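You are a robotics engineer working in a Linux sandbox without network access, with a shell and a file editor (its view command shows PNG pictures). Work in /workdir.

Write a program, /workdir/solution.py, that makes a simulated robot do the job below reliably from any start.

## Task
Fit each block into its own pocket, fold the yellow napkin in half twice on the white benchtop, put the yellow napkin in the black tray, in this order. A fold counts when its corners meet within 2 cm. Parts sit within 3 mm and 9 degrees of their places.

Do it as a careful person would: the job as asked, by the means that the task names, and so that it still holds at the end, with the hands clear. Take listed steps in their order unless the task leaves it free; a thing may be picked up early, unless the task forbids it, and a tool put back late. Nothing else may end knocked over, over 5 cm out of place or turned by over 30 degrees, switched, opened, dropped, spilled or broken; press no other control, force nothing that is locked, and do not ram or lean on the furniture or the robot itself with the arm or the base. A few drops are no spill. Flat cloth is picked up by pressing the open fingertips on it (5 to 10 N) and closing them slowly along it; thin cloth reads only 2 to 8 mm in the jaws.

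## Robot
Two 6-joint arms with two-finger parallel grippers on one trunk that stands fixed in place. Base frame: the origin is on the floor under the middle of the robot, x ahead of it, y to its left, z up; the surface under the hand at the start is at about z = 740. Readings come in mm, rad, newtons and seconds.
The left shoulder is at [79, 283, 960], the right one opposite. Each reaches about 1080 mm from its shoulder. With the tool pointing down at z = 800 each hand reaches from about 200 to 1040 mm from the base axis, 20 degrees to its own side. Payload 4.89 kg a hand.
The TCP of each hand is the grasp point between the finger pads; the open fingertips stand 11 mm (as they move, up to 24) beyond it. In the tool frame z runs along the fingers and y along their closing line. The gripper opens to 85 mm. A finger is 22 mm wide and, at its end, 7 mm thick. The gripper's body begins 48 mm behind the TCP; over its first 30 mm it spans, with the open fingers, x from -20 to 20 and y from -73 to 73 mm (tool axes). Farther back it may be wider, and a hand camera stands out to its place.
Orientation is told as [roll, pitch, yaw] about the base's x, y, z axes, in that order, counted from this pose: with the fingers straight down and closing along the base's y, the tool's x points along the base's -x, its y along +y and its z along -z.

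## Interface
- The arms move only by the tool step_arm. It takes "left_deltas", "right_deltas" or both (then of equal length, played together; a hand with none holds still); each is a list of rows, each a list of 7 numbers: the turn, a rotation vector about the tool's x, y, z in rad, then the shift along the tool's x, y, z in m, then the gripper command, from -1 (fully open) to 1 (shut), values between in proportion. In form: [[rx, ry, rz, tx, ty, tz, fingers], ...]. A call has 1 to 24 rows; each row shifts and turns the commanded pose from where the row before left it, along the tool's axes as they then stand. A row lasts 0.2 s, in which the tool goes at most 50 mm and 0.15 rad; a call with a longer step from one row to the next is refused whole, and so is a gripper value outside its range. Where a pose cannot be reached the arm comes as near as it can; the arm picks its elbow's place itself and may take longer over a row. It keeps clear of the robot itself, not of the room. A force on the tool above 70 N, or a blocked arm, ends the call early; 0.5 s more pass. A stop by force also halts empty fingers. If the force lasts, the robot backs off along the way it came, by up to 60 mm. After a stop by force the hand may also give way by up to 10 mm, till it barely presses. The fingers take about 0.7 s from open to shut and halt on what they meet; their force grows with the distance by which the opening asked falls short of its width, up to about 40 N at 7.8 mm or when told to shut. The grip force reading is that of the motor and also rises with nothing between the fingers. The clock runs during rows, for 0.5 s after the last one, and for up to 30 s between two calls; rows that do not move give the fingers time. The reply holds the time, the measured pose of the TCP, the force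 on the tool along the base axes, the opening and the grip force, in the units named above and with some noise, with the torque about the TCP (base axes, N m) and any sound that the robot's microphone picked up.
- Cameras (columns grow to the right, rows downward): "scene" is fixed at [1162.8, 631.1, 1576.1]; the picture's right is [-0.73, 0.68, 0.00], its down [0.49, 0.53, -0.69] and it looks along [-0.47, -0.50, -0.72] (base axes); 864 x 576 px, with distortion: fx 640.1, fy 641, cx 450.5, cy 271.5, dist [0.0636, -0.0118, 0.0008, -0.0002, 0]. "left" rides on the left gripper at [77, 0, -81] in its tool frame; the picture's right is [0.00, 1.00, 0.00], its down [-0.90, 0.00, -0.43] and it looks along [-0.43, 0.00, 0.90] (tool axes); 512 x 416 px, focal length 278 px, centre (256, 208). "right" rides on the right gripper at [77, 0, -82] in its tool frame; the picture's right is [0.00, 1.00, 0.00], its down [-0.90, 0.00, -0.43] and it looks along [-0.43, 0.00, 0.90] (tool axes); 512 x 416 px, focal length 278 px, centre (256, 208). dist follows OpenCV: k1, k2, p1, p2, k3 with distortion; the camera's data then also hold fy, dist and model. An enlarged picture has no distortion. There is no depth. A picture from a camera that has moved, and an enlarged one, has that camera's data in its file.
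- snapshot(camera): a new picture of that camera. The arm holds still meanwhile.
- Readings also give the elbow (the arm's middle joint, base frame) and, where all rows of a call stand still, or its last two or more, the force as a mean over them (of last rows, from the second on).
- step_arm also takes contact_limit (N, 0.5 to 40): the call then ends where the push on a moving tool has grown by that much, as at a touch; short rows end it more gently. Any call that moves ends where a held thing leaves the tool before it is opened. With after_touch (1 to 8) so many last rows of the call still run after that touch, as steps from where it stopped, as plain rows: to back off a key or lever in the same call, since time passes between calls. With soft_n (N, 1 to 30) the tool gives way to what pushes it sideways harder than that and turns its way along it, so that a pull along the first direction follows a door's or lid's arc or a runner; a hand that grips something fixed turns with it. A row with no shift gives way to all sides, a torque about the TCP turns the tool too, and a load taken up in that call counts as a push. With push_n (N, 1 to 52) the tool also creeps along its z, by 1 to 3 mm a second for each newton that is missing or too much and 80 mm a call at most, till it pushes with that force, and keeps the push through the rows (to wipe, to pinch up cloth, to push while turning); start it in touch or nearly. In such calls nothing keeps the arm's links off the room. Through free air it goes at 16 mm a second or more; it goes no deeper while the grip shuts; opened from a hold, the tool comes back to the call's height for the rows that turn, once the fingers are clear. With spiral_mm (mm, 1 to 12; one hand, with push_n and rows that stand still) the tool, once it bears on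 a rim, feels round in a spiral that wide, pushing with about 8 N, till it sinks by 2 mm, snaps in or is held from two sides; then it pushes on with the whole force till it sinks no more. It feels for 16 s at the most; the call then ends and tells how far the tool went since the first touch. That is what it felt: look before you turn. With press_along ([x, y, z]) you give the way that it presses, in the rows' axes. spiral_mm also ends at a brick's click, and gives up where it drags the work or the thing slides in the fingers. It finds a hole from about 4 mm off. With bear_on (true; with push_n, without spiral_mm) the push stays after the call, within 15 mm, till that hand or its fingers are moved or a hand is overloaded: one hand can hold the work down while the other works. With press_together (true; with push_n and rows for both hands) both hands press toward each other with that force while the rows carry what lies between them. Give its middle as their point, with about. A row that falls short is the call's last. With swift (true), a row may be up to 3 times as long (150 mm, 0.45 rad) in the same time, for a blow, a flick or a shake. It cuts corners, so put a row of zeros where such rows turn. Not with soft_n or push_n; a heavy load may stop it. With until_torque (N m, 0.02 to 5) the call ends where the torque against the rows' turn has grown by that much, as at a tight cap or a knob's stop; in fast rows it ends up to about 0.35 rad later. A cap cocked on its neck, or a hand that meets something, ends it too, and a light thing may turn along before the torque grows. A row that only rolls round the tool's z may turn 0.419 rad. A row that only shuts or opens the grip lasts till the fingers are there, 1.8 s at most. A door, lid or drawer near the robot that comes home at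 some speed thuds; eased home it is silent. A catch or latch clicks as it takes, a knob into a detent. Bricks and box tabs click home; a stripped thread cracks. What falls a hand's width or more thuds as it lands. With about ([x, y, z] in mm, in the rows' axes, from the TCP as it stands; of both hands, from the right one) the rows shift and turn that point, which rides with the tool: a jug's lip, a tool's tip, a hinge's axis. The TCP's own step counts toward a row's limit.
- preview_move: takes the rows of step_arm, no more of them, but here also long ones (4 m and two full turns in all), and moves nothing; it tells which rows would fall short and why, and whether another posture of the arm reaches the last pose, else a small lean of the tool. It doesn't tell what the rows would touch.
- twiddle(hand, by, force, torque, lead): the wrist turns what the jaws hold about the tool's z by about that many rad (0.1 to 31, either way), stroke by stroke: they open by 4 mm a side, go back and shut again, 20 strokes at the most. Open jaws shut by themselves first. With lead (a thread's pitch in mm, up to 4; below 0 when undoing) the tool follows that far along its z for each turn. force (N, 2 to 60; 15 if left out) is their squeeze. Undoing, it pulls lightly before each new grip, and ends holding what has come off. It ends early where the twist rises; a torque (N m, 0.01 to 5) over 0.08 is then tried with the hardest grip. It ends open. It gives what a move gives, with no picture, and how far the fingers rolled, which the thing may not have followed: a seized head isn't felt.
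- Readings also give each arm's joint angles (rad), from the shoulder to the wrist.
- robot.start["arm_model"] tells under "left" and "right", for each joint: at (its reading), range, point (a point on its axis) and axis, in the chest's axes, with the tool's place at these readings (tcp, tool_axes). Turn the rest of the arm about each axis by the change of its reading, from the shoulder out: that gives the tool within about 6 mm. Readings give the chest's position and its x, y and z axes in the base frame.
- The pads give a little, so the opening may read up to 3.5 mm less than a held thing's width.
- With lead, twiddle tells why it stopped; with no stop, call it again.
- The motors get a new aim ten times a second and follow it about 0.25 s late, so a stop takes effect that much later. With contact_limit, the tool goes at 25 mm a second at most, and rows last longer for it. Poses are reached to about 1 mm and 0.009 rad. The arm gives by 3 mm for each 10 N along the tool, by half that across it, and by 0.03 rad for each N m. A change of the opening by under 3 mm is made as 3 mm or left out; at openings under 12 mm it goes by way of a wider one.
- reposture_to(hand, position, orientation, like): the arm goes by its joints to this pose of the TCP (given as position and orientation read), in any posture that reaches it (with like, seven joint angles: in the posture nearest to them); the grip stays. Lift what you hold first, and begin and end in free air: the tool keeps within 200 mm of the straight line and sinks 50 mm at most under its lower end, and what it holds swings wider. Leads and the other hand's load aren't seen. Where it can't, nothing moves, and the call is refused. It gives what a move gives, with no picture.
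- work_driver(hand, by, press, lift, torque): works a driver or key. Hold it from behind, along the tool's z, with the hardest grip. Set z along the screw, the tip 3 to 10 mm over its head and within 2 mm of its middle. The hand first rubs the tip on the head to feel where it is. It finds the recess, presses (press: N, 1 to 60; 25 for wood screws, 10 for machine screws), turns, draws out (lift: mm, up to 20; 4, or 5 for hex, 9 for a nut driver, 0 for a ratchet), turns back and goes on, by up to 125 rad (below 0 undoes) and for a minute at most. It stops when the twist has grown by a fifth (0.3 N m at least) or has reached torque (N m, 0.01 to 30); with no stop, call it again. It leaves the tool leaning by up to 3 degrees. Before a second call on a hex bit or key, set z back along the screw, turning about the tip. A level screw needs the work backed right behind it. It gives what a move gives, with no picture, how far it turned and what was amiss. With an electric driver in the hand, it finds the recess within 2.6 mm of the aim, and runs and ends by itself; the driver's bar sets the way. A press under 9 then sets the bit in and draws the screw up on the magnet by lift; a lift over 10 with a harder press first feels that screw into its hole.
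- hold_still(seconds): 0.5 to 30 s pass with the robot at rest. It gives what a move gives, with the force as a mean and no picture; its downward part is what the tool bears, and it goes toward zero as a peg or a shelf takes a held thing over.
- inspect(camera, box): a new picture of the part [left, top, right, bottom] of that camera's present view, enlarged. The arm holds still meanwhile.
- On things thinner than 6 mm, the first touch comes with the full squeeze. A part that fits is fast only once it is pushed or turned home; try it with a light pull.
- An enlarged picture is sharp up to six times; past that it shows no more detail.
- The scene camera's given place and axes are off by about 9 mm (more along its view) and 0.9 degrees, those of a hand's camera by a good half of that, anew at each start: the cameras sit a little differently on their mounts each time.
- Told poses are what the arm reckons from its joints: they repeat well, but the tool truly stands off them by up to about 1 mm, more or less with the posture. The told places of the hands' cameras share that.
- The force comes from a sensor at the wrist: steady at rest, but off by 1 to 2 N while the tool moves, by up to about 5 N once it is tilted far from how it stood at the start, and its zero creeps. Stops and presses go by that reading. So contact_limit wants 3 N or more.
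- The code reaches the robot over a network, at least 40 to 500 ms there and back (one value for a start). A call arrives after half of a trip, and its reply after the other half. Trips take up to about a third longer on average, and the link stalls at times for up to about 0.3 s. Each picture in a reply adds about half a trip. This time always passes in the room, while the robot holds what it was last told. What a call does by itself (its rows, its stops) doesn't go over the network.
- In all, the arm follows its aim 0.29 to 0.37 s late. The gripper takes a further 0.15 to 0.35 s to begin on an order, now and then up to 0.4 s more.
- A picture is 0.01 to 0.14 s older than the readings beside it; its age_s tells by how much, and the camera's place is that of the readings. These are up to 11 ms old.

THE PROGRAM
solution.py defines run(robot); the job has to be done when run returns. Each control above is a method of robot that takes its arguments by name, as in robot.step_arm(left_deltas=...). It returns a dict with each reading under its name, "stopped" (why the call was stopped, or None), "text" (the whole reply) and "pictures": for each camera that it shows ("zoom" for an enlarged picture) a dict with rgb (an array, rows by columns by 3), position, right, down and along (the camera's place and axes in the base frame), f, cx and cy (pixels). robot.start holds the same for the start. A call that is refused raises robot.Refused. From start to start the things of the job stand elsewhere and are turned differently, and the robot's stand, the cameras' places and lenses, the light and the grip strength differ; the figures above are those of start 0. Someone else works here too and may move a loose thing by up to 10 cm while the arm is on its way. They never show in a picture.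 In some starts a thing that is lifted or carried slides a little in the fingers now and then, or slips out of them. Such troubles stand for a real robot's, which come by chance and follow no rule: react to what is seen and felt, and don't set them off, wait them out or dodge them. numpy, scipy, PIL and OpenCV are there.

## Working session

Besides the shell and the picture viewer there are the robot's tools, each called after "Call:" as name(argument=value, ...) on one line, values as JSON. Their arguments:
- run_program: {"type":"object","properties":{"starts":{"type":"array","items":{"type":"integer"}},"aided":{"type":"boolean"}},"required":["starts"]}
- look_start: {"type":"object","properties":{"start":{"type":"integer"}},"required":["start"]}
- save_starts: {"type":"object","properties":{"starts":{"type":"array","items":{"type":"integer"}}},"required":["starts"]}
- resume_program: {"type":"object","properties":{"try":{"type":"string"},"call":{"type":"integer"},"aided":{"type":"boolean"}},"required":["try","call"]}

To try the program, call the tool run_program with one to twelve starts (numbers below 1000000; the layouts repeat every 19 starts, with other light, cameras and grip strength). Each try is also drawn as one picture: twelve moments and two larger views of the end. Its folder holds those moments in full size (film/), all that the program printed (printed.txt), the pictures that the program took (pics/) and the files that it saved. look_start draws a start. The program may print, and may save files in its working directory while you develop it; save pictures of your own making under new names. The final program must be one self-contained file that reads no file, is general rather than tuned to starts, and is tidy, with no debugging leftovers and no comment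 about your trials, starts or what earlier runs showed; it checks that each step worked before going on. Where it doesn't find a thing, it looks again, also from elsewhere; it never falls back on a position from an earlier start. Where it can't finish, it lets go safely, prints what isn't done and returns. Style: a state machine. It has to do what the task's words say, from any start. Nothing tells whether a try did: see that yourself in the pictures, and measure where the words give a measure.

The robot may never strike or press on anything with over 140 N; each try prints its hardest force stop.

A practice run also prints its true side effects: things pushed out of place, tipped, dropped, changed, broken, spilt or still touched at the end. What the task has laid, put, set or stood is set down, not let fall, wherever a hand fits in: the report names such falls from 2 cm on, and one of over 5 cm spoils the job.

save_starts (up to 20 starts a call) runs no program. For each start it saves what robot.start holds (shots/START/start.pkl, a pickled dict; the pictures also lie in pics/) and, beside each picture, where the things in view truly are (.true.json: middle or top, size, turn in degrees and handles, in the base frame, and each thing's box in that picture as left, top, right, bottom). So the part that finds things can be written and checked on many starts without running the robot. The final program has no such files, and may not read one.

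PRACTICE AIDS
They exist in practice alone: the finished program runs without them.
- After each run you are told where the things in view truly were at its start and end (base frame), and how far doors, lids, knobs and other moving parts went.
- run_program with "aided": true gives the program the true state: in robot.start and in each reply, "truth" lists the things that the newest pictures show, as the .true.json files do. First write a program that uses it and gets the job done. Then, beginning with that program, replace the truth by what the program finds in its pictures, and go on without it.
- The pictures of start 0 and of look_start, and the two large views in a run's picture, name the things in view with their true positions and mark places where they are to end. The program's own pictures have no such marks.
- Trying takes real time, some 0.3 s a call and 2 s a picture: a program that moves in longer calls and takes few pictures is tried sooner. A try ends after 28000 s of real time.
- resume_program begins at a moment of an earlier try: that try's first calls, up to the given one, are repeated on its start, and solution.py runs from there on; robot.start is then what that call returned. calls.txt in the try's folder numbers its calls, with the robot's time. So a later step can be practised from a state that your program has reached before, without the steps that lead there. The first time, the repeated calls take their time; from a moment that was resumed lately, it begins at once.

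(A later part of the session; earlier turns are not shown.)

```bash
cd /workdir && cat src/p8_napkin.py
```

```text
# ---------------------------------------------------------------- handling the napkin

SPREAD_OPENING = 38.0
FOLD_OPENING = 50.0
SLIDE_OPENING = 76.0
PINCH_INSET = 18.0
HEM_INSET = 36.0
PINCH_FORCE = 7.0
FOLD_FORCE = 12.0
HALF_LENGTH = 333.0
QUARTER_SIDE = 164.0
OVERHANGS = {HALF_LENGTH: 24.0, QUARTER_SIDE: 26.0}
EDGE_PITCHES = (0.85, 0.75, 0.62)
TOWARD_CORNER = 25.0
FINGER_HALF = 11.0
FRONT_MARGIN = 22.0
ACROSS = -np.pi / 2
AWAY, TOWARD = 1, -1
FOLD_LEANS = (0.0, 0.15, 0.3, 0.4)
ANY_LEAN = (0.0, 0.2, -0.2, 0.38, -0.38, 0.52, -0.55)

Spot = namedtuple("Spot", "index place cornered worth")
Pair = namedtuple("Pair", "merit first second whole")
Hold = namedtuple("Hold", "yaw pitch")
Station = namedtuple("Station", "middle line span height tilt", defaults=(0.0,))
Grasp = namedtuple("Grasp", "cost places line holds opening")


def tips_at(place, height, yaw, pitch, opening=0.0):
    """The pose with the fingertips' lower edge at a height over a place on the bench."""
    tip = at_height(place, BENCH_Z + height + FINGER_HALF * abs(np.sin(pitch)))
    return tool_pose(tip, yaw, pitch).backed(tip_reach(opening))


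def pitched(origin, run, height, pitch, twist, opening=0.0):
    """The pose of a hand that points down and along a frame's x, one finger over the other, with its lower pad's end at a run and a height."""
    axes = turn(0, -pitch) @ turn(np.pi / 2 + twist) @ FINGERS_DOWN
    return origin @ Frame((run + opening / 2 * np.cos(pitch), 0, height + opening / 2 * np.sin(pitch)), axes).backed(tip_reach(opening))


def scooping(ledge, pitch, twist):
    """The opening and the poses with which the lower finger goes under cloth that droops over a ledge, and raises it."""
    depth = min(34, FULL_OPENING * np.sin(pitch) - 17)
    opening = min(FULL_OPENING, (depth + 22) / np.sin(pitch))
    path = (-45, 90), (-38, 10 - depth), (-26, -depth), (-5 - 12 * (EDGE_PITCHES[0] - pitch), -depth), (-9, -12), (-2, 10)
    return opening, [pitched(ledge, run, height, pitch, twist, opening) for run, height in path]


def station_at(left, right, height=0.0):
    return Station((left + right)[:2] / 2, heading(right - left), float(length((right - left)[:2])), height)


def lift_to(here, start):
    """Stations that lift cloth straight up and take it to the one from which it is laid down."""
    height, turning = min(start.height, 215), wrap(start.line - here.line)
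    return [Station(here.middle + (start.middle - here.middle) * t, here.line + turning * t, here.span,
                    height + (start.height - height) * min(1, 2 * t)) for t in (0, 0.25, 0.5, 0.75, 1)]


def tip_of(arm):
    return arm.pose.backed(-tip_reach(arm.opening)).p


def pinch_spots(scene):
    """Places just inside the outline that are worth a pinch: the ends of hems and other points that stick out."""
    cloth = scene.napkin
    outline, count = cloth.outline, len(cloth.outline)
    inner = cloth.plan.places[cloth.depth >= PINCH_INSET]
    marks = [(int(length(outline - hem.points[end]).argmin()), cornered, 1.0)
             for hem in cloth.hems for end, cornered in zip((0, -1), hem.cornered)]
    bend = cloth.bends(10)
    peaks = np.flatnonzero((bend > 0.55) & (bend == ndimage.maximum_filter1d(bend, 15, mode="wrap")))
    marks += [(int(k), False, 0.5) for k in peaks]
    marks += [(k, False, -0.5) for k in range(0, count, 6)]
    spots = []
    for index, cornered, worth in sorted(marks, key=lambda mark: (-mark[1], -mark[2])):
        if all(min((index - s.index) % count, (s.index - index) % count) > 8 for s in spots):
            spots.append(Spot(index, inner[length(inner - outline[index]).argmin()], cornered, worth))
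    return [spot for spot in spots if scene.inland(spot.place) > 16]


def spreading_pairs(scene, rumpled, random, doubt):
    """Pairs of places to take the napkin by, with their merits: best are those far apart along one hem,
    and away from the rumpled places at which it was last held. The cloth lies to the left of the line from the first place to the second."""
    cloth = scene.napkin
    count = len(cloth.outline)
    on_hem = np.zeros(count, bool)
    for hem in cloth.hems:
        on_hem[length(cloth.outline[:, None] - hem.points).argmin(0)] = True
    spots, pairs = pinch_spots(scene), []
    luck = {spot.index: doubt * random.standard_normal() - 60 * any(length(spot.place - place) < 60 for place in rumpled)
            for spot in spots}
    for a in spots:
        for b in spots:
            arc = np.arange(a.index, a.index + (b.index - a.index) % count) % count
            chord = length(cloth.outline[a.index] - cloth.outline[b.index])
            if length(a.place - b.place) > 95 and len(arc) * OUTLINE_STEP < 1.35 * NAPKIN_SIDE:
                straight = chord / (len(arc) * OUTLINE_STEP)
                merit = min(chord, NAPKIN_SIDE) * (0.3 + 0.7 * on_hem[arc].mean()) * straight ** 1.5
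                merit += 25 * (a.worth + b.worth) + 35 * (a.cornered + b.cornered) - 3 * max(0, chord - NAPKIN_SIDE - 5)
                whole = chord > 0.85 * NAPKIN_SIDE and straight > 0.9 and on_hem[arc].mean() > 0.5
                pairs.append(Pair(merit + luck[a.index] + luck[b.index], a.place, b.place, whole))
    return pairs


class NapkinHands:
    """The hands at work on the napkin. A station tells where they are: the middle between their
    fingertips, the heading of the line from the left one to the right one, their distance and height,
    and their tilt about that line."""

    def __init__(self, rig, scene):
        self.rig, self.scene = rig, scene
        self.holds = {}
        self.let_go_at = {}

    # Planning

    def room_at(self, places, half):
        """The room between the things on the bench and a rectangle of cloth at each of some places."""
        return (np.abs(places[:, None] - self.scene.obstacles()[:, :2]) - half).max(2).min(1)

    def lane(self):
        """The middle of the clearest square of bench at its front edge, and the room round a napkin there."""
        x = self.scene.front + FRONT_MARGIN + NAPKIN_SIDE / 2
        places = np.array([(x, y) for y in np.arange(-300, 120, 2.0)])
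        room = self.room_at(places, NAPKIN_SIDE / 2)
        best = (np.minimum(room, 30) - 0.04 * np.abs(places[:, 1])).argmax()
        return places[best], room[best]

    def turning_place(self, near):
        """A place at which the halved napkin has room to be turned round on the bench."""
        radius, front = np.hypot(NAPKIN_SIDE / 2, NAPKIN_SIDE / 4), self.scene.front
        places = np.array([(front + x, y) for x in (160, 170, 180, 190) for y in np.arange(-300, 160, 4.0)])
        room = length(places[:, None] - self.scene.obstacles()[:, :2]).min(1) - radius
        return places[(np.minimum(room, 6) + 0.3 * places[:, 0] - 0.02 * np.abs(places[:, 1] - near[1])).argmax()]

    def poses(self, station, holds=None, leaning=True):
        poses = {}
        along = towards(station.line)
        for arm, hold in (holds or self.holds).items():
            place = station.middle - arm.side * along * station.span / 2
            pose = tips_at(place, station.height, station.line + hold.yaw, hold.pitch)
            tip = pose.backed(-tip_reach(0)).p
            pose = Frame(tip, spin(station.tilt * at_height(along, 0))) @ pose.shifted(-tip)
            poses[arm] = arm.leaning_out(pose, tip) if leaning else pose
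        return poses

    def hold_options(self, arm, place, line, stations, opening, swings, leans):
        """The holds that a hand can take at a place and keep through some stations, with their costs and
        poses. A swing turns the closing line from square to the hands' line; a lean tips the hand outward."""
        obstacles = self.scene.obstacles()
        options = []
        for swing, flip, lean in product(swings, (0, 1), leans):
            hold = Hold(((arm is self.rig.right) + flip) * np.pi + swing, lean if flip else -lean)
            pose = tips_at(place, 0, line + hold.yaw, hold.pitch, opening)
            if not arm.reaches(pose, pose.raised(70)) or hand_room(pose.raised(5), opening, obstacles, True) < 4:
                continue
            later = [self.poses(station, {arm: hold})[arm] for station in stations]
            wound = [arm.angles(p)[0] - arm.angles(pose)[0] - wrap(s.line - line) for p, s in zip(later, stations)]
            if arm.reaches(*later) and np.abs(wound).max() < 1.5 and hand_room(later[-1].raised(5), 25, obstacles) > 2:
                strain = length(rotvec_of(later[-1].R.T @ self.poses(stations[-1], {arm: hold}, False)[arm].R))
                cost = abs(lean - leans[0]) + 0.6 * abs(swing) + 0.1 * flip + 3 * strain
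                options.append((cost, hold, [pose] + later))
        return options

    def plan_grasp(self, places, stations, opening, swings, leans):
        """The easiest way for the two hands to pinch two places and go through some stations, or None."""
        left, right = self.rig.arms
        line = heading(places[right] - places[left])
        if abs(wrap(line - ACROSS)) > 2.0:
            return None
        if stations[0].height > 100:
            stations = lift_to(station_at(places[left], places[right]), stations[0])[:3] + stations
        options = [self.hold_options(arm, places[arm], line, stations, opening, swings, leans) for arm in (left, right)]
        pairs = sorted(((a[0] + b[0] + 0.2 * (a[1].pitch != b[1].pitch), a, b) for a, b in product(*options)),
                       key=lambda pair: pair[0])
        for cost, a, b in pairs[:400]:
            if all(self.rig.arm_gap({left: p, right: q}) > 14 for p, q in zip(a[2], b[2])):
                return Grasp(cost, places, line, {left: a[1], right: b[1]}, opening)
        return None

    def trail(self, end, drop, way, run_up=105):
        """Stations that lay hanging cloth down behind the hands. Going away from the robot they draw it
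        up over the bench's front edge, so that its lower hem cannot tuck under; coming toward the robot
        they have a run-up for that."""
        front, x = self.scene.front, end.middle[0]
        if way == AWAY:
            path = [(front - 45, drop + 45, 0), (front - 45, drop - 45, 0),
                    (front + 0.2 * drop, 0.85 * (drop - 45), 0.3), (front + 0.6 * drop, 0.4 * drop, 0.7)]
        else:
            path = [(x + drop + run_up - 50, drop + 45, 0), (x + drop + run_up - 50, drop + 10, 0), (x + drop - 60, drop - 60, 0)]
        path += [(x - way * 45, 40, 1), (x - way * 12, end.height + 10, 1)] if end.height < 30 else []
        path += [(x, end.height, 1)]
        return [end._replace(middle=np.array([x, end.middle[1]]), height=height, tilt=end.tilt * share) for x, height, share in path]

    # Taking hold and letting go

    def together(self):
        """The holding hands, in groups that can press in one call."""
        return [[arm for arm, hold in self.holds.items() if hold.pitch == pitch]
                for pitch in {hold.pitch for hold in self.holds.values()}]

    def touch_down(self, poses):
        """Lower the fingertips on to the cloth."""
        for _ in range(3):
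            touched = self.rig.move({arm: [pose.raised(-8)] for arm, pose in poses.items()}, step=5, contact_limit=4)
            height = max(arm.pose.p[2] - pose.p[2] for arm, pose in poses.items())
            if height < 12 or max(arm.force[2] for arm in poses) > 3:
                break
        if not touched or height > 18:
            raise Trouble(f"the fingertips came to rest {height:.0f} mm over the bench")

    def approach(self, grasp):
        """Bring the hands over the places of a grasp; gives their poses on the bench."""
        rig = self.rig
        poses = {arm: tips_at(grasp.places[arm], 0, grasp.line + hold.yaw, hold.pitch, grasp.opening)
                 for arm, hold in grasp.holds.items()}
        for arm in poses:
            arm.order = grasp.opening
        if len(poses) == 2:
            rig.travel_both({arm: pose.raised(70) for arm, pose in poses.items()})
        else:
            rig.travel(*next((arm, pose.raised(70)) for arm, pose in poses.items()))
        rig.go({arm: [pose.raised(35)] for arm, pose in poses.items()}, step=20, rest=2)
        self.holds = dict(grasp.holds)
        return poses

    def press(self, poses, force):
        """Press the fingertips on the cloth, and roll each hand till its two fingers bear alike. Gives the options that keep the press."""
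        free = {arm: arm.torque[0] for arm in poses}
        self.touch_down(poses)
        options = dict(push_n=force, press_along=straight_down(next(iter(poses.values()))))
        self.rig.play({arm: [arm.still()] * 3 for arm in poses}, **options)
        rolls = dict.fromkeys(poses, 0.0)
        for _ in range(8):
            rows = {}
            for arm in poses:
                bias = (arm.torque[0] - free[arm]) / (force * (arm.opening + 7) / 2000)
                rolls[arm] = 0.008 * bias + (rolls[arm] if bias * np.sign(rolls[arm]) > 0.8 else 0) if abs(bias) > 0.35 else 0
                tip = Frame(tip_of(arm), spin(rolls[arm] * arm.pose.R[:, 0]))
                rows[arm] = [arm.row(arm.pose, tip @ arm.pose.shifted(-tip.p)), arm.still(), arm.still()]
            if not any(rolls.values()):
                break
            self.rig.play(rows, **options)
        return options

    def close_along(self, arms, pressing):
        """Shut the fingers slowly while they press, going on where a finger's sticking and slipping ends the call."""
        for _ in range(4):
            rows = {arm: [] for arm in arms}
            for order, arm in product((*np.arange(max(arm.opening for arm in arms) - 1, 12.4, -6.25), 0, 0), arms):
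                arm.order = min(order, arm.opening)
                rows[arm].append(arm.still())
            if not self.rig.play(rows, **pressing):
                break

    def pinch(self, grasp, force):
        """Press the open fingertips on the cloth and close them slowly along it."""
        poses = self.approach(grasp)
        for arms in self.together():
            self.close_along(arms, self.press({arm: poses[arm] for arm in arms}, force))
        self.check_held()

    def edge_hold(self, ledge, pitches=EDGE_PITCHES):
        """The pitch and the twist with which the right hand can get under cloth at a ledge, or None."""
        arm = self.rig.right
        for pitch, twist in product(pitches, (0, np.pi)):
            arm.order, poses = scooping(ledge, pitch, twist)
            if self.rig.allows(arm, self.rig.crossing(arm, poses[0]) + poses[1:]):
                return pitch, twist
        return None

    def take_edge(self, ledge, least):
        """Take the cloth that overhangs a ledge by its faces, with the right hand; gives the hand's pitch and twist."""
        arm, hold = self.rig.right, self.edge_hold(ledge, EDGE_PITCHES + (0.5,))
        if hold is None:
            raise Trouble("the right hand cannot get under the folded napkin's edge")
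        arm.order, poses = scooping(ledge, *hold)
        self.rig.travel(arm, poses[0])
< truncated lines 280-303 >
... step=8)
        self.rig.set_fingers({arm: 24 for arm in self.holds})
        self.withdraw(28 * UP)

    def withdraw(self, shift, back=0.0):
        """Draw the hands away from the cloth, by a shift and back along their fingers, and lift them."""
        clear = {arm: arm.pose.backed(back).shifted(shift) for arm in self.holds}
        paths = {arm: [pose, pose.raised(100 - shift[2])] for arm, pose in clear.items()}
        self.let_go_at = {arm: tip_of(arm)[:2] for arm in self.holds}
        self.holds = {}
        if self.rig.move(paths, step=(10, 35)):
            self.rig.go(paths, step=(10, 35))

    # Carrying

    def station(self):
        a, b = (tip_of(arm) for arm in self.rig.arms)
        return station_at(a, b, (a[2] + b[2]) / 2 - BENCH_Z)

    def paths(self, stations):
        poses = [self.poses(station) for station in stations]
        return {arm: [pose[arm] for pose in poses] for arm in self.holds}

    def carry(self, stations, step=20):
        self.rig.go(self.paths(stations), step)
        self.check_held()

    def hang(self, here, start):
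        stations = lift_to(here, start)
        self.carry([here._replace(height=max(here.height, 0) + 20), stations[0]], step=(10, 20))
        self.carry(stations[1:], step=25)

    def draw_taut(self, station, most):
        """Move the hands apart, to some distance at the most, till the cloth between them pulls; gives their distance."""
        def pull():
            return (self.rig.left.force - self.rig.right.force)[:2] @ towards(station.line) / 2

        slack = pull()
        for _ in range(3):
            stopped = self.rig.move(self.paths([station._replace(span=most)]), 5, contact_limit=3.5)
            self.check_held()
            if not stopped or pull() - slack > 1.0:
                break
        return self.station().span

    # The steps

    def plan_spread(self, pairs):
        """The best grasp for spreading, its stations, the way in which they trail the cloth, and the most
        cloth that can be between the hands. A whole hem should trail on the side on which the napkin lay, or else it ends up curled over."""
        left, right = self.rig.arms
        lane, _ = self.lane()
        choices = []
        for pair, way, kept in product(pairs, (AWAY, TOWARD), (True, False)):
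            ends = np.array([pair.first, pair.second])
            inset = HEM_INSET if pair.whole and kept else PINCH_INSET
            along = unit(pair.second - pair.first)
            ends += (inset - PINCH_INSET) * left_of(along) + 5 * np.array([along, -along])
            places = dict(zip((right, left) if (way == AWAY) == kept else (left, right), ends))
            merit = pair.merit + 20 * (way == AWAY) + kept * (60 if pair.whole else 10)
            choices += [(merit - cost, places, inset, way, run_up, pair.whole) for cost, run_up in ((0, 105), (25, 40))[:1 + (way == TOWARD)]]
        for _, places, inset, way, run_up, whole in sorted(choices, key=lambda choice: -choice[0])[:300]:
            end = Station(lane + (way * (NAPKIN_SIDE / 2 - inset - 9) - 9, 0), ACROSS, NAPKIN_SIDE - 2 * PINCH_INSET, inset + 10)
            stations = self.trail(end, NAPKIN_SIDE - inset, way, run_up)
            narrow = max(length(places[left] - places[right]), 170)
            checked = [stations[0]._replace(span=narrow), stations[0], end._replace(span=narrow), end._replace(height=5)]
            grasp = self.plan_grasp(places, checked, SPREAD_OPENING, (0, 0.4, -0.4, 0.8, -0.8), ANY_LEAN)
            if grasp:
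                return grasp, stations, way, NAPKIN_SIDE + (-32 if whole else 10)
        return None

    def spread(self, grasp, stations, way, most):
        """Take the napkin by two places, draw it taut between them, and trail it on to the bench."""
        self.pinch(grasp, PINCH_FORCE)
        here = self.station()
        over_bench = stations[0]._replace(middle=np.maximum(stations[0].middle, (self.scene.front + 90, -np.inf)))
        self.hang(here._replace(span=here.span - 10), over_bench)
        span = min(self.draw_taut(over_bench, most) - 8, stations[0].span + 4)
        stations = [station._replace(span=span) for station in stations]
        self.carry(stations)
        self.lay_hem(stations[-1], way)

    def plan_tug(self, ends, by):
        """A grasp with which one hand holds the cloth down at one of two places while the other draws
        the other place away from it, the last one if there is room; and that other hand. Or None."""
        plans = []
        for backward, puller, reach in product((0, 1), self.rig.arms, (1.0, 0.6)):
            anchor, place = ends[::-1] if backward else ends
            way = unit(place - anchor)
            end = place + by * way
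            cramped = min(self.scene.inland(end), self.room_at(end[None], 0)[0]) < 20
            places = {puller: place, self.rig.other(puller): place + max(reach * length(place - anchor), 150) * -way}
            left, right = (places[arm] + (arm is puller) * by * way for arm in self.rig.arms)
            grasp = self.plan_grasp(places, [station_at(left, right, 99), station_at(left, right)], 0.0, (0, 0.8, -0.8, 1.57, -1.57), ANY_LEAN)
            if grasp:
                plans.append((grasp.cost + abs(grasp.holds[puller].pitch) + 3 * (1 - reach) + 2 * backward + 5 * cramped, grasp, puller))
        return min(plans, key=lambda plan: plan[0])[1:] if plans else None

    def tug(self, grasp, puller, by):
        """Smooth the cloth between the two hands' shut fingers."""
        rig, holder = self.rig, self.rig.other(puller)
        way = at_height(unit(grasp.places[puller] - grasp.places[holder]), 0)
        poses = self.approach(grasp)
        self.touch_down(poses)
        rig.play({holder: [holder.still()] * 3}, push_n=14, bear_on=True, press_along=straight_down(holder.pose))
        count = int(by / 6) + 2
        rows = [puller.still()] * 3 + [puller.row(puller.pose, puller.pose.shifted(way * by / count))] * count
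        rig.play({puller: rows + [puller.still()]}, push_n=9, press_along=straight_down(puller.pose))
        self.withdraw(25 * UP)

    def halving_stations(self, span):
        """Stations that lay the hanging halves down with their hems near the bench's front edge."""
        drop = (NAPKIN_SIDE - FOLD_OPENING) / 2 + 5
        end = np.array([self.scene.front + FRONT_MARGIN + 12 + drop, self.lane()[0][1]])
        return self.trail(Station(end, ACROSS, span, 12, -0.45), drop, AWAY)

    def plan_fold(self, first, second):
        """A grasp at the two ends of the first fold, for the left and the right hand, or None."""
        stations = self.halving_stations(length(first - second))
        return self.plan_grasp(dict(zip(self.rig.arms, (first, second))), [stations[0], stations[-1]], FOLD_OPENING, (0,), FOLD_LEANS)

    def fold(self, grasp):
        """Lift the napkin by the line of the fold so that its halves hang together, and trail it down."""
        self.pinch(grasp, FOLD_FORCE)
        here = self.station()
        start = self.halving_stations(here.span)[0]
        self.hang(here, start)
        self.carry(self.halving_stations(self.draw_taut(start, NAPKIN_SIDE - 22) - 4), step=15)
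        self.rig.set_fingers({arm: 22 for arm in self.holds})
        self.withdraw(np.array([FOLD_OPENING / 2, 0, 6]))

    def slide(self, place, stops):
        """Press on the folded napkin at a place and slide it through some stops (x, y and the angle turned so far)."""
        arm, stops, angle = self.rig.right, np.array([(*place, 0), *stops]), stops[-1][2]
        grasp = Grasp(0.0, {arm: place}, np.copysign(np.pi / 2, angle) - angle, {arm: Hold(0.0, 0.0)}, SLIDE_OPENING)
        pressing = self.press(self.approach(grasp), 9)
        poses = [arm.pose]
        for a, b in zip(stops, stops[1:]):
            count = int(max(length((b - a)[:2]) / 8, abs((b - a)[2]) / 0.09)) + 2
            poses += [Frame(arm.pose.p + at_height(step[:2] - place, 0), turn(1.03 * step[2]) @ arm.pose.R)
                      for step in np.linspace(a, b, count)[1:]]
        self.rig.play({arm: [arm.row(a, b) for a, b in zip(poses, poses[1:])] + [arm.still()]}, **pressing)
        self.withdraw(20 * UP)

    def find_ledge(self, y, depth):
        """A frame on the bench's edge, with its x pointing inland, at which a folded napkin of some depth can be taken:
        at the front, or, if the robot's stand leaves no room for that, at the side beyond the tray."""
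        scene = self.scene
        if scene.side is None:
            middles = np.array([(scene.front + depth / 2, y + aside) for aside in (0, 40, -40, 80, -80, 120)])
            roomy = middles[self.room_at(middles, (depth / 2 + 15, NAPKIN_SIDE / 4)) > 15]
            for pitch, (_, y) in product(EDGE_PITCHES, roomy):
                ledge = Frame((scene.front, y, BENCH_Z))
                if self.edge_hold(ledge, (pitch,)):
                    return ledge
            scene.find_side()
        return Frame((scene.tray.p[0] + TRAY_HALF + 125, scene.side, BENCH_Z), turn(np.pi / 2))

    def slide_to(self, ledge, far, depth):
        """Slide a folded napkin of some depth, given the frame of its far end, till its near end overhangs a ledge; gives the angle turned."""
        place, goal = far.carry((-depth / 2, 0, 0))[:2], ledge.carry((depth / 2 - OVERHANGS[depth], 0, 0))[:2]
        angle, stops = wrap(ledge.yaw - far.yaw), []
        if depth == HALF_LENGTH and abs(angle) > 0.3:
            stops = [(*self.turning_place(place), turned) for turned in (0, angle)]
        if ledge.yaw and goal[0] - place[0] > 50:
            past_tray = self.scene.tray.p[1] + TRAY_HALF + depth / 2 + 20
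            stops += [(x, past_tray, angle) for x in (place[0], goal[0])]
        self.slide(place, stops + [(*goal, angle)])
        return angle

    def fold_over(self, ledge, far):
        """Take the halved napkin's overhanging end and roll it over on to the far end. A low start keeps the corners
        from flopping back, and a higher finish keeps the upper half from dragging the lower one along."""
        arm, near = self.rig.right, ledge.local(far.carry((-HALF_LENGTH, 0, 0)))
        pitch, twist = self.take_edge(ledge @ Frame((0, near[1], 0)), least=1.0)
        path = [(-283, 35, min(pitch, 0.5)), (-263, 50, 0.1), (-228, 50, -0.3), (-178, 45, -0.45), (-123, 58, -0.45),
                (-78, 70, -0.45), (-42, 62, -0.45), (-15, 40, -0.45), (4, 18, -0.45)]
        poses = [pitched(far, run + near[0] + 2, height, lean, twist) for run, height, lean in path]
        self.rig.go({arm: [arm.leaning_out(pose, pose.backed(-tip_reach(0)).p) for pose in poses]}, step=10, rest=1)
        self.check_held(least=1.0)
        self.let_edge_go(8 * far.R[:, 0])

    def stow(self, ledge, far):
        """Take all layers of the folded napkin near their free corners, let it hang, and trail it down in the tray."""
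        rig, arm, half = self.rig, self.rig.right, NAPKIN_SIDE / 4
        here = ledge @ Frame((0, ledge.local(far.carry((-QUARTER_SIDE, TOWARD_CORNER, 0)))[1], 0))
        _, twist = self.take_edge(here, least=2.0)
        rig.go({arm: [pitched(here, 10, 80, 0.55, twist), pitched(here, 60, 2 * half + 35, 0.3, twist)]}, step=12)
        path = [(half + 15, 2 * half + 35, 0.3), (half + 5, 2 * half - 10, 0.3), (0.45 * half, 1.45 * half, 0.45),
                (60 - half, 55, 0.6), (27 - half, 20, 0.6)]
        for quarters in (0, 1, -1, 2):
            lined_up = self.scene.tray @ Frame((0, 0, 0), turn(ledge.yaw + quarters * np.pi / 2)) @ Frame((0, TOWARD_CORNER, 0))
            poses = [pitched(lined_up, *point, twist) for point in path]
            if rig.allows(arm, poses + [poses[-1].backed(30)]):
                rig.go({arm: poses[:2]}, step=20, rest=2)
                self.check_held(least=2.0)
                rig.go({arm: poses[2:]}, step=10, rest=1)
                self.let_edge_go()
                return
        raise Trouble("the right hand cannot lay the napkin in the tray")

    def shift_tray(self, by):
        """Draw the tray sideways with the shut fingers against the inside of its wall."""
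        rig, arm, tray = self.rig, self.rig.right, self.scene.tray
        side = np.sign(by)
        start = tips_at(tray.p[:2] + (0, side * (TRAY_HALF - 32)), TRAY_FLOOR + 8, 0, 0)
        arm.order = 0
        rig.travel(arm, start.raised(45))
        if rig.move({arm: [start]}, step=5, contact_limit=5):
            rig.go({arm: [arm.pose.raised(60)]})
            raise Trouble("the fingers met something over the tray")
        end = start.shifted((0, by + side * 19, 0))
        rig.go({arm: [end, end.shifted((0, -side * 10, 0)), end.shifted((0, -side * 10, 110))]}, step=(5, 10, 35))
        self.scene.tray = tray.shifted((0, by, 0))

    def lone_trail(self, arm):
        """Stations along a diagonal of the lane for cloth that hangs from one hand."""
        middle, half = self.lane()[0], np.array([130.0, arm.side * 130.0])
        return [Station(middle + share * half, ACROSS, 0, height) for share, height in ((1, 470), (1, 430), (-0.6, 70), (-0.9, 40))]

    def lay_from_one_hand(self, arm):
        """Let the napkin hang from one hand, and trail it on to the bench."""
        stations, tip = self.lone_trail(arm), tip_of(arm)
        self.carry([Station(tip[:2], ACROSS, 0, max(260, tip[2] - BENCH_Z))] + stations, step=25)
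        self.lay_hem(stations[-1], TOWARD)

    def shake_out(self, places):
        """Lift the napkin by the first of some places that a hand can pinch, so that it falls open."""
        for place, arm in product(places, self.rig.arms[::-1]):
            stations = self.lone_trail(arm)[::3]
            options = self.hold_options(arm, place, ACROSS, stations, SPREAD_OPENING, (0, 0.8, -0.8, 1.57), ANY_LEAN[:5])
            if options:
                cost, hold, _ = min(options, key=lambda option: option[0])
                self.rig.park(self.rig.other(arm))
                self.pinch(Grasp(cost, {arm: place}, ACROSS, {arm: hold}, SPREAD_OPENING), PINCH_FORCE)
                self.lay_from_one_hand(arm)
                return
        raise Trouble("no place of the napkin can be pinched")

    def put_down(self):
        """Set down whatever cloth the hands still hold, and lift them."""
        rig = self.rig
        holding = [arm for arm in self.holds if 0.2 < arm.opening < 14]
        if holding and tip_of(holding[0])[2] > BENCH_Z + 60:
            arm, other = holding[0], rig.other(holding[0])
            if other in self.holds:
                rig.set_fingers({other: SPREAD_OPENING})
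                rig.go({other: [other.pose.raised(40).shifted((0, other.side * 80, 0))]})
                rig.park(other)
            yaw, pitch, _ = tool_angles(arm.pose)
            self.holds = {arm: Hold(yaw - ACROSS, pitch)}
            self.lay_from_one_hand(arm)
        elif self.holds:
            rig.set_fingers({arm: max(arm.opening, SPREAD_OPENING) for arm in self.holds})
            self.withdraw(0 * UP, back=35)
```

```bash
cd /workdir && cat src/p9_job.py
```

```text
# ---------------------------------------------------------------- the job

class State(Enum):
    SURVEY = auto()
    FIND_BLOCKS = auto()
    CHOOSE_BLOCK = auto()
    TAKE_BLOCK = auto()
    FIT_BLOCK = auto()
    STAGE_BLOCK = auto()
    LOOK_AT_NAPKIN = auto()
    MAKE_ROOM = auto()
    SHAKE_OUT = auto()
    SPREAD = auto()
    SMOOTH = auto()
    FOLD_ONCE = auto()
    CHECK_HALF = auto()
    TURN_HALF = auto()
    FOLD_TWICE = auto()
    CHECK_QUARTER = auto()
    SLIDE_TO_EDGE = auto()
    STOW = auto()
    CHECK_TRAY = auto()
    DONE = auto()


VISITS_ALLOWED = {State.SURVEY: 3, State.FIND_BLOCKS: 16, State.CHOOSE_BLOCK: 45, State.TAKE_BLOCK: 45,
                  State.FIT_BLOCK: 25, State.STAGE_BLOCK: 12, State.LOOK_AT_NAPKIN: 160, State.MAKE_ROOM: 8,
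                  State.SHAKE_OUT: 12, State.SPREAD: 45, State.SMOOTH: 90, State.FOLD_ONCE: 14, State.CHECK_HALF: 30,
                  State.TURN_HALF: 20, State.FOLD_TWICE: 20, State.CHECK_QUARTER: 30,
                  State.SLIDE_TO_EDGE: 12, State.STOW: 12, State.CHECK_TRAY: 12}
BLOCK_STATES = (State.FIND_BLOCKS, State.CHOOSE_BLOCK, State.TAKE_BLOCK, State.FIT_BLOCK, State.STAGE_BLOCK)
AFTER_TROUBLE = {State.SURVEY: State.SURVEY, State.CHECK_HALF: State.CHECK_HALF, State.TURN_HALF: State.CHECK_HALF,
                 State.FOLD_TWICE: State.CHECK_HALF,
                 State.CHECK_QUARTER: State.CHECK_QUARTER, State.SLIDE_TO_EDGE: State.CHECK_QUARTER, State.STOW: State.CHECK_QUARTER,
                 State.CHECK_TRAY: State.CHECK_TRAY, **dict.fromkeys(BLOCK_STATES, State.FIND_BLOCKS)}


class Job:
    """The state machine. Each state's method gives the next state, or raises Trouble."""

    def __init__(self, robot):
        self.rig = Rig(robot)
        self.scene = Scene(self.rig)
        self.block_hand = BlockHand(self.rig, self.scene)
        self.napkin_hands = NapkinHands(self.rig, self.scene)
        self.random = np.random.default_rng(0)
        self.napkin_hint = self.sheet = self.hems_way = self.pleat = self.ledge = self.tray_home = None
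        self.poor_spreads = 0
        self.tugs, self.flap_ways = [], []
        self.stowed = False
        self.visits = dict.fromkeys(State, 0)

    def run(self, state=State.SURVEY):
        while state is not State.DONE:
            self.visits[state] += 1
            if self.visits[state] > VISITS_ALLOWED[state]:
                break
            try:
                state = getattr(self, state.name.lower())()
            except Trouble as trouble:
                print(f"{state.name}: {trouble}")
                self.free_hands()
                state = AFTER_TROUBLE.get(state, State.LOOK_AT_NAPKIN)
        self.free_hands(for_good=True)
        self.report(state)

    def report(self, state):
        undone = [f"the {shape.name} block is not in its pocket" for shape in SHAPES if shape not in self.scene.seated]
        if not self.stowed:
            undone.append("the napkin is not in the tray, folded twice")
        print(f"Gave up at {state.name}: {'; '.join(undone)}." if undone else "Done.")

    def free_hands(self, for_good=False):
        """Set down whatever is held, and lift the hands clear."""
        hand = self.block_hand
        try:
            if hand.hold is not None and hand.arm.opening > 8:
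                hand.set_aside()
            hand.hold = None
            self.napkin_hands.put_down()
            if for_good:
                for arm in self.rig.arms:
                    self.rig.park(arm)
        except Trouble as trouble:
            print(f"letting go: {trouble}")

    def survey(self):
        scene = self.scene
        self.rig.park(self.rig.right)
        scene.find_board()
        scene.calibrate()
        scene.find_front()
        scene.find_napkin()
        if scene.tray is None:
            scene.find_tray()
        return State.FIND_BLOCKS

    def find_blocks(self):
        scene = self.scene
        self.rig.left.order = FULL_OPENING
        scene.loose = {}
        scene.check_pockets()
        if len(scene.seated) == len(SHAPES):
            return State.DONE if self.stowed else State.LOOK_AT_NAPKIN
        scene.find_blocks()
        return State.CHOOSE_BLOCK

    def choose_block(self):
        if not self.scene.loose:
            return State.FIND_BLOCKS
        self.block_hand.plan()
        return State.TAKE_BLOCK

    def take_block(self):
        hand = self.block_hand
        if hand.take():
            return State.FIT_BLOCK if hand.for_pocket else State.STAGE_BLOCK
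        self.scene.refind(hand.shape)
        return State.CHOOSE_BLOCK if hand.shape in self.scene.loose else State.FIND_BLOCKS

    def fit_block(self):
        hand = self.block_hand
        if not hand.fit():
            raise Trouble(f"the {hand.shape.name} block will not go into its pocket")
        return State.CHOOSE_BLOCK if hand.check_seated() else State.FIND_BLOCKS

    def stage_block(self):
        self.block_hand.set_down(self.block_hand.grip.goal)
        return State.CHOOSE_BLOCK

    def see_napkin(self, layers=1):
        self.rig.left.order = FULL_OPENING
        self.rig.park(self.rig.right)
        hint, self.napkin_hint = self.napkin_hint, None
        self.sheet = Sheet(self.scene.find_napkin(hint, layers))
        return self.sheet

    def look_at_napkin(self):
        sheet = self.see_napkin()
        if self.napkin_hands.lane()[1] < 8 and self.tray_home is None:
            return State.MAKE_ROOM
        if sheet.nearly_flat() or self.tugs and sheet.cloth.area > 0.66 * NAPKIN_SIDE ** 2:
            return State.SMOOTH
        self.poor_spreads = self.poor_spreads + 1 if sheet.cloth.area < 0.6 * NAPKIN_SIDE ** 2 else 0
        return State.SHAKE_OUT if self.poor_spreads > 4 else State.SPREAD

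    def make_room(self):
        self.tray_home = self.scene.tray.p[1]
        self.napkin_hands.shift_tray(-min(42.0, 2 * (16 - self.napkin_hands.lane()[1])))
        return State.LOOK_AT_NAPKIN

    def shake_out(self):
        cloth, hands = self.scene.napkin, self.napkin_hands
        spots = sorted(pinch_spots(self.scene), key=lambda spot: -spot.cornered - spot.worth - self.random.random())
        inner = [spot.place + 10 * unit(cloth.middle - spot.place) for spot in spots]
        if self.hems_way is not None:
            inner.sort(key=lambda place: -place @ (self.hems_way - left_of(self.hems_way)))
        self.napkin_hint, self.poor_spreads, self.hems_way, self.tugs = hands.lane()[0], 0, None, []
        hands.shake_out(inner + [cloth.middle])
        return State.LOOK_AT_NAPKIN

    def spread(self):
        scene, hands = self.scene, self.napkin_hands
        doubt = min(4 + 2 * self.visits[State.SPREAD], 25)
        plan = hands.plan_spread(spreading_pairs(scene, hands.let_go_at.values(), self.random, doubt))
        if plan is None:
            return State.SHAKE_OUT
        self.napkin_hint, self.hems_way, self.tugs, self.flap_ways = hands.lane()[0], None, [], []
        hands.spread(*plan)
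        self.pleat = np.mean(list(hands.let_go_at.values()), 0)
        return State.LOOK_AT_NAPKIN

    def smooth(self):
        """Draw out the pleats that the spreading has left, and then square the weave. A flap doesn't yield to that: it takes a new spreading."""
        hands, pleat = self.napkin_hands, self.sheet.middle if self.pleat is None else self.pleat
        edges, diagonals = self.sheet.slacks()
        for last in self.tugs[-1:]:
            same = min(edges + diagonals, key=lambda slack: length(slack.ends.mean(0) - last.ends.mean(0)) - 200 * abs(slack.way @ last.way))
            if last.amount > 14 and same.amount > 0.8 * last.amount:
                self.flap_ways.append(last.way)
        edge, diagonal = (max(slacks, key=lambda slack: slack.amount) for slacks in (edges, diagonals))
        due = [slack for slack in edges if slack.amount >= 8 + len(self.tugs)]
        if not due and diagonal.amount < 4 + len(self.tugs) / 2:
            return State.FOLD_ONCE
        due = [slack for slack in due or [diagonal] if all(abs(slack.way @ way) < 0.9 for way in self.flap_ways)]
        if not due or len(self.tugs) >= 8:
            return State.FOLD_ONCE if edge.amount < 16 and diagonal.amount < 9 else State.SPREAD
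        slack = max(due, key=lambda slack: slack.amount)
        by = min(slack.amount + 6, 105)
        self.tugs.append(slack)
        plan = hands.plan_tug(sorted(slack.ends, key=lambda end: -length(end - pleat)), by)
        if not plan:
            return State.SPREAD
        hands.tug(*plan, by)
        return State.LOOK_AT_NAPKIN

    def fold_once(self):
        sheet, hands, plans = self.sheet, self.napkin_hands, []
        for side, on_top in product(range(4), (True, False)):
            weave = sheet.open_from(side)
            if weave:
                ends = sheet.fold_ends(weave)
                grasp = hands.plan_fold(*(ends[::-1] if on_top else ends))
                if grasp:
                    cost = grasp.cost + 0.2 * abs(wrap(grasp.line - ACROSS)) + 0.05 * weave.lacks[:, int(not on_top)].max()
                    plans.append((cost, grasp))
        if not plans:
            return State.SPREAD
        self.napkin_hint, self.hems_way = hands.halving_stations(0)[-1].middle - (NAPKIN_SIDE / 5, 0), towards(np.pi)
        hands.fold(min(plans, key=lambda plan: plan[0])[1])
        return State.CHECK_HALF

    def see_folded(self, layers):
        """See the folded napkin; gives the side at which its hems lie on each other."""
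        side = self.see_napkin(layers).side_facing(self.hems_way)
        self.hems_way = self.sheet.outward(side)
        return side

    def check_half(self):
        hems = self.see_folded(2)
        patience = self.visits[State.FOLD_ONCE] // 3
        neat = self.sheet.measures(HALF_LENGTH, QUARTER_SIDE + 1, (11 + patience, 7 + patience), hems) and self.sheet.misfit < 11
        return State.TURN_HALF if neat and self.sheet.mismatch(hems) < 11 + 2 * patience else State.SPREAD

    def bring_to_ledge(self, inland, depth):
        """Slide the folded napkin till it overhangs a ledge, with the edge that now faces some way as its far end."""
        hands = self.napkin_hands
        self.ledge = hands.find_ledge(self.sheet.middle[1], depth)
        self.rig.park(self.rig.left)
        self.napkin_hint = self.ledge.carry((depth / 2, 0, 0))
        angle = hands.slide_to(self.ledge, self.sheet.end(inland), depth)
        self.hems_way = turn(angle)[:2, :2] @ self.hems_way

    def far_end(self, inland, depth):
        """The frame of the folded napkin's far end if its near end overhangs the ledge as it should, or else None."""
        far = self.sheet.end(inland)
        near = self.ledge.local(far.carry((-depth, 0, 0)))
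        return far if abs(near[0] + OVERHANGS[depth]) < 5 and abs(wrap(far.yaw - self.ledge.yaw)) < 0.1 else None

    def turn_half(self):
        self.bring_to_ledge(-left_of(self.hems_way), HALF_LENGTH)
        return State.FOLD_TWICE

    def fold_twice(self):
        hems = self.see_folded(2)
        if not self.sheet.measures(HALF_LENGTH - 15, QUARTER_SIDE, (25, 15), hems):
            return State.SPREAD
        far = self.far_end(-left_of(self.hems_way), HALF_LENGTH)
        if far is None:
            return State.TURN_HALF
        self.rig.park(self.rig.left)
        self.napkin_hint = far.carry((-QUARTER_SIDE / 2, 0, 0))
        self.napkin_hands.fold_over(self.ledge, far)
        return State.CHECK_QUARTER

    def check_quarter(self):
        self.see_folded(4)
        tolerance = 9 + self.visits[State.FOLD_ONCE] // 3
        neat = self.sheet.measures(QUARTER_SIDE, QUARTER_SIDE, tolerance) and self.sheet.misfit < tolerance + 2
        return State.SLIDE_TO_EDGE if neat and self.sheet.cloth.furrows() < 150 else State.SHAKE_OUT

    def slide_to_edge(self):
        self.bring_to_ledge(-self.hems_way, QUARTER_SIDE)
        if self.tray_home is not None:
            self.napkin_hands.shift_tray(self.tray_home - self.scene.tray.p[1])
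            self.tray_home = None
        return State.STOW

    def stow(self):
        self.see_folded(4)
        far = self.far_end(-self.hems_way, QUARTER_SIDE)
        if far is None:
            return State.SLIDE_TO_EDGE
        self.rig.park(self.rig.left)
        self.napkin_hands.stow(self.ledge, far)
        self.napkin_hint = self.scene.tray.p[:2]
        return State.CHECK_TRAY

    def check_tray(self):
        cloth = self.see_napkin(4).cloth
        beyond = outside_by(TRAY_OUTLINE, self.scene.tray.local(at_height(cloth.outline, BENCH_Z))[:, :2]).max()
        self.stowed = beyond < 5 and cloth.furrows() < 250 and self.sheet.measures(QUARTER_SIDE + 3, QUARTER_SIDE + 3, 18, skew=0.2)
        return State.FIND_BLOCKS if self.stowed else State.SHAKE_OUT


def run(robot):
    Job(robot).run()
```

```bash
cd /workdir && sed -n 278,305p src/p8_napkin.py; cat src/p6_survey.py
```

```text
        arm.order, poses = scooping(ledge, *hold)
        self.rig.travel(arm, poses[0])
        self.holds[arm] = Hold(0.0, hold[0])
        self.rig.go({arm: poses[1:]}, step=(25, 10, 8, 6, 6), rest=1)
        orders = (*np.linspace(arm.order, 13, int(arm.order / 8)), 0)
        poses = [pitched(ledge, -2, 10, *hold, max(order, 4)) for order in orders]
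        rows = []
        for arm.order, a, b in zip(orders[1:], poses, poses[1:]):
            rows.append(arm.row(a, b))
        self.rig.play({arm: rows + [arm.still()] * 2})
        self.check_held(least)
        return hold

    def let_edge_go(self, shift=0 * UP):
        self.rig.set_fingers({self.rig.right: 18})
        self.withdraw(shift, back=30)

    def check_held(self, least=-1.0):
        for arm in self.holds:
            if not least < arm.opening < 14:
                raise Trouble(f"the {arm.name} jaws read {arm.opening:.1f} mm, which is not a good pinch of cloth")

    def lay_hem(self, station, way):
        """Come down while backing off, which lays the hem beyond the pinch outward, and let go."""
        low = station._replace(middle=station.middle - (way * 28, 0), height=5)
        self.carry([low._replace(height=10), low], step=8)
        self.rig.set_fingers({arm: 24 for arm in self.holds})
        self.withdraw(28 * UP)
# ---------------------------------------------------------------- what is known of the bench

SIDEWAYS = -np.pi / 2


class Scene:
    """Where things stand, and the looking with the left hand's camera that finds it out."""

    def __init__(self, rig):
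        self.rig, self.arm = rig, rig.left
        self.tints = {name: bench_tint(picture) for name, picture in rig.lens.items()}
        self.board = self.tray = self.front = self.side = self.napkin = None
        self.loose, self.seated = {}, set()

    def blocks(self, but=None):
        frames = {**self.loose, **{shape: shape.seat(self.board) for shape in self.seated}}
        return {shape: frame for shape, frame in frames.items() if shape is not but}

    def obstacles(self, but=None):
        """Points on the hard things that stand on the bench."""
        points = [frame.carry(BLOCK_POINTS[shape]) for shape, frame in self.blocks(but).items()]
        return np.vstack([self.board.carry(BOARD_POINTS), self.tray.carry(TRAY_POINTS), *points])

    def napkin_points(self):
        return at_height(self.napkin.plan.places[::3, ::3][self.napkin.depth[::3, ::3] > 6], BENCH_Z + 22)

    def look(self, points=None):
        picture = self.rig.view(self.arm, points)
        return picture, Colours(picture, self.tints[self.arm.name])

    def look_from(self, pose, points=None):
        self.rig.travel(self.arm, self.arm.drawn_in(pose))
        return self.look(points)

    def hint(self, spot):
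        picture = self.rig.overview()
        return spot(picture, Colours(picture, self.tints["scene"]))

    def search(self, thing, spot, hint, yaw=0.0):
        """Look for a thing near a hint, then all over the bench; gives what `spot` makes of it."""
        sides = (350, 100, 550, -150) if yaw == 0 else (-50, -250, 200, 450)
        places = [(x, y) for y in sides for x in (620, 850, 420)]
        if hint is not None:
            places = [hint[:2], hint[:2] - (60, 0)] + places
        for place in places:
            found = spot(*self.look_from(self.arm.facing(at_height(place, BENCH_Z), 400, yaw)))
            if found is not None:
                return found
        raise Trouble(f"{thing} is nowhere to be seen")

    # The fixed things

    def find_board(self):
        def spot(picture, colours):
            fits = [fit_board(picture, guess, {shape: shape.seat(guess) for shape in self.seated},
                              freedoms((5, 5, 5), (0.01, 0.01, 0.06)), (6, 4, 2.5, 1.5, 1))
                    for guess in (self.board, spot_board(picture, colours)) if guess is not None]
            fit = max(fits, key=lambda fit: fit.support, default=None)
            if fit is None or fit.support < 0.4:
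                return None
            return Frame(at_height(fit.frame.p, BENCH_Z + BOARD_HEIGHT), turn(fit.frame.yaw))

        hint = self.board or self.hint(spot_board)
        self.board = self.search("the board", spot, hint and hint.p)

    def track_board(self, picture, blocks):
        """Follow the board, which may have been nudged; False if the picture does not show it clearly."""
        near, far = (fit_board(picture, self.board, blocks, on_level(reaches[0], 0.05), reaches)
                     for reaches in ((4, 2.5, 1.5, 1), (12, 8, 5, 3, 1.5, 1)))
        fit = far if far.support > near.support + 0.1 else near
        if fit.support > 0.35:
            self.board = fit.frame
        return fit.support > 0.35

    def calibrate(self):
        """Find how the camera truly sits on the hand, from several views of the board."""
        arm, middle = self.arm, self.board.p
        azimuth = arm.posture(tool_pose(middle)).azimuth
        poses = [arm.facing(middle + (-170, y, 0), 330, 0.0) for y in (140, -110)]
        poses += [arm.facing(middle, distance, azimuth + swing)
                  for swing, distance in ((0, 260), (1.5, 170), (0, 170), (-1.5, 170))]
        sightings = []
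        for pose in poses:
            picture, _ = self.look_from(pose, self.board.carry(BOARD_CORNERS * 1.25))
            fit = fit_board(picture, self.board, {}, freedoms((8, 8, 8), (0.015, 0.015, 0.04)), (14, 9, 6, 4, 2.5, 1.5, 1))
            if fit.support > 0.45:
                sightings.append((picture, fit.matches))
        if len(sightings) < 5:
            raise Trouble("the board was not made out in enough views")
        fix, board, residue = camera_fix(sightings, self.board)
        if residue > 0.35:
            raise Trouble("the views of the board disagree")
        arm.fix, self.board = fix, board

    def find_front(self):
        x = max((self.hint(bench_edge) or 0) + 40, 380)
        self.front = self.search("the bench's front edge", bench_edge, np.array([x, 100]))

    def find_side(self):
        self.side = self.search("the bench's right edge", partial(bench_edge, axis=1), self.tray.p + (200, 20, 0), SIDEWAYS)

    def inland(self, place):
        """How far a place is from those edges of the bench that the napkin comes near."""
        return min(place[0] - self.front, np.inf if self.side is None else place[1] - self.side)

    def spot_tray(self, picture, colours):
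        return track_tray(picture, colours, self.tray, morph(yellowness(colours) > 0.15, cv2.MORPH_DILATE, 4))

    def find_tray(self):
        hint = self.tray or self.hint(spot_tray)
        self.tray = self.search("the tray", self.spot_tray, hint and hint.p + (0, 170, 0), SIDEWAYS)

    # The blocks

    def hiding(self, picture, shape, frame):
        """Where other blocks stand in front of one."""
        distance = length(frame.p - picture.camera.p)
        return blocks_mask(picture, {s: f for s, f in self.blocks(shape).items() if length(f.p - picture.camera.p) < distance})

    def shows_seated(self, picture, colours, shape):
        """Whether a picture shows a block down in its pocket. The pocket's floor has the block's colour too."""
        seat = shape.seat(self.board)
        hidden = self.hiding(picture, shape, seat)
        whole = picture.outline_mask(seat.carry(shape.corners))
        pocket, top = (picture.outline_mask(self.board.carry(at_height(rim, 0))) for rim in (grown(shape.rim, 1.5), BOARD_OUTLINE))
        proud = whole & top & ~pocket & ~hidden & ~picture.hand
        own = colours.of_block(shape, 0, 1) if shape.colour else colours.saturation < 0.15
        if proud.sum() <= 0.12 * whole.sum() or own[proud].mean() < 0.35:
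            return False
        fit = fit_block(picture, shape, seat, freedoms((1, 1, 4), (0.03, 0.03, 0.05)), (4, 2, 1), hidden, inner=True)
        return fit.support > 0.42 and length(fit.frame.p - seat.p) < 3.0 and fit.frame.lean < 0.09

    def check_pockets(self):
        """Look at the board from several sides to see which blocks sit in their pockets."""
        self.find_board()
        azimuth = self.arm.posture(tool_pose(self.board.p)).azimuth
        found = set()
        for swing, ahead in ((0.0, 100), (1.2, 100), (-1.2, 100), (0.6, 30)):
            pose = self.arm.facing(self.board.p - ahead * at_height(towards(azimuth + swing), 0), 210, azimuth + swing)
            picture, colours = self.look_from(pose, self.board.carry(prism(BOARD_OUTLINE * 1.1, -BOARD_HEIGHT, 30)))
            self.track_board(picture, self.blocks())
            found |= {shape for shape in SHAPES if shape not in found and self.shows_seated(picture, colours, shape)}
            if swing and found >= self.seated or len(found) == len(SHAPES):
                break
        self.seated = found
        self.loose = {shape: frame for shape, frame in self.loose.items() if shape not in found}

    def find_blocks(self):
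        """Find the blocks whose places are not known, looking from as many places as it takes."""
        wanted = [shape for shape in SHAPES if shape not in self.blocks()]
        near = [(self.front + x, y) for x in (70, 250) for y in (390, 130)]
        wider = [(self.front + x, y) for y in (600, -120, 260) for x in (40, 220, 400)]
        best = {}
        for count, place in enumerate(near + [self.board.p[:2] - (70, 0)] + wider):
            enough = 0.75 if count < 5 else 0.55
            wanted = [shape for shape in wanted if shape not in best or best[shape].support < enough]
            if not wanted:
                break
            picture, colours = self.look_from(self.arm.facing(at_height(place, BENCH_Z), 270, 0.0))
            middle = picture.on_level(picture.size * (0.5, 0.4), BENCH_Z)
            for shape in wanted:
                fit = find_block(picture, colours, shape, self.board, middle, 380, self.blocks())
                if fit and (shape not in best or fit.support > best[shape].support):
                    best[shape] = fit
        self.loose.update({shape: fit.frame for shape, fit in best.items()})

    def track(self, shape, least):
        """Look closely at a loose block; gives its frame, or None if it is no longer where it was."""
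        frame = self.loose[shape]
        picture, colours = self.look(frame.carry(shape.corners * 1.8))
        hidden = self.hiding(picture, shape, frame)
        fit = fit_block(picture, shape, frame, on_level(3, 0.1 * (shape.ways < 8)), (4, 2, 1), hidden)
        return fit.frame if fit.support * colour_share(picture, colours, shape, fit.frame, hidden) > least else None

    def refind(self, shape):
        """Look for a block round the place where it was; it counts as lost if it isn't there."""
        last = self.loose.pop(shape)
        pose = self.arm.facing(at_height(last.p, BENCH_Z) - (30, 0, 0), 210, 0.0)
        fit = find_block(*self.look_from(pose), shape, self.board, last.p, 170, self.blocks())
        if fit and fit.support > 0.55:
            self.loose[shape] = fit.frame

    # The napkin

    def spot_napkin(self, picture, colours, plan=WORKSPACE, layers=1):
        excluded = blocks_mask(picture, self.blocks()) | picture.outline_mask(self.board.carry(BOARD_CORNERS * 1.02))
        return see_cloth(picture, colours, plan, excluded, layers)

    def find_napkin(self, hint=None, layers=1):
        """See the whole napkin from above, and the tray too if it shows."""
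        def spot(picture, colours):
            self.tray = self.spot_tray(picture, colours) or self.tray
            return self.spot_napkin(picture, colours)

        if hint is None:
            hint = getattr(self.napkin or self.hint(self.spot_napkin), "middle", None)
        rough = self.search("the napkin", spot, hint, SIDEWAYS)
        for distance, yaw, ahead in ((430, SIDEWAYS, 50), (500, SIDEWAYS, 90), (470, 0.0, 70), (520, -0.8, 70), (None, 0, 0)):
            if rough.whole:
                box = prism(rough.outline + 30 * unit(rough.outline - rough.middle), BENCH_Z, BENCH_Z + 30)
                reach = np.ptp(rough.outline, axis=0) / 2 + 40
                cloth = self.spot_napkin(*self.look(box), Plan(rough.middle - reach, rough.middle + reach, 1.25), layers)
                if cloth and cloth.whole:
                    self.napkin = cloth
                    return cloth
            if distance:
                target = at_height(rough.middle - ahead * towards(yaw), BENCH_Z)
                rough = spot(*self.look_from(self.arm.facing(target, distance, yaw))) or rough
        raise Trouble("part of the napkin stays hidden")
```

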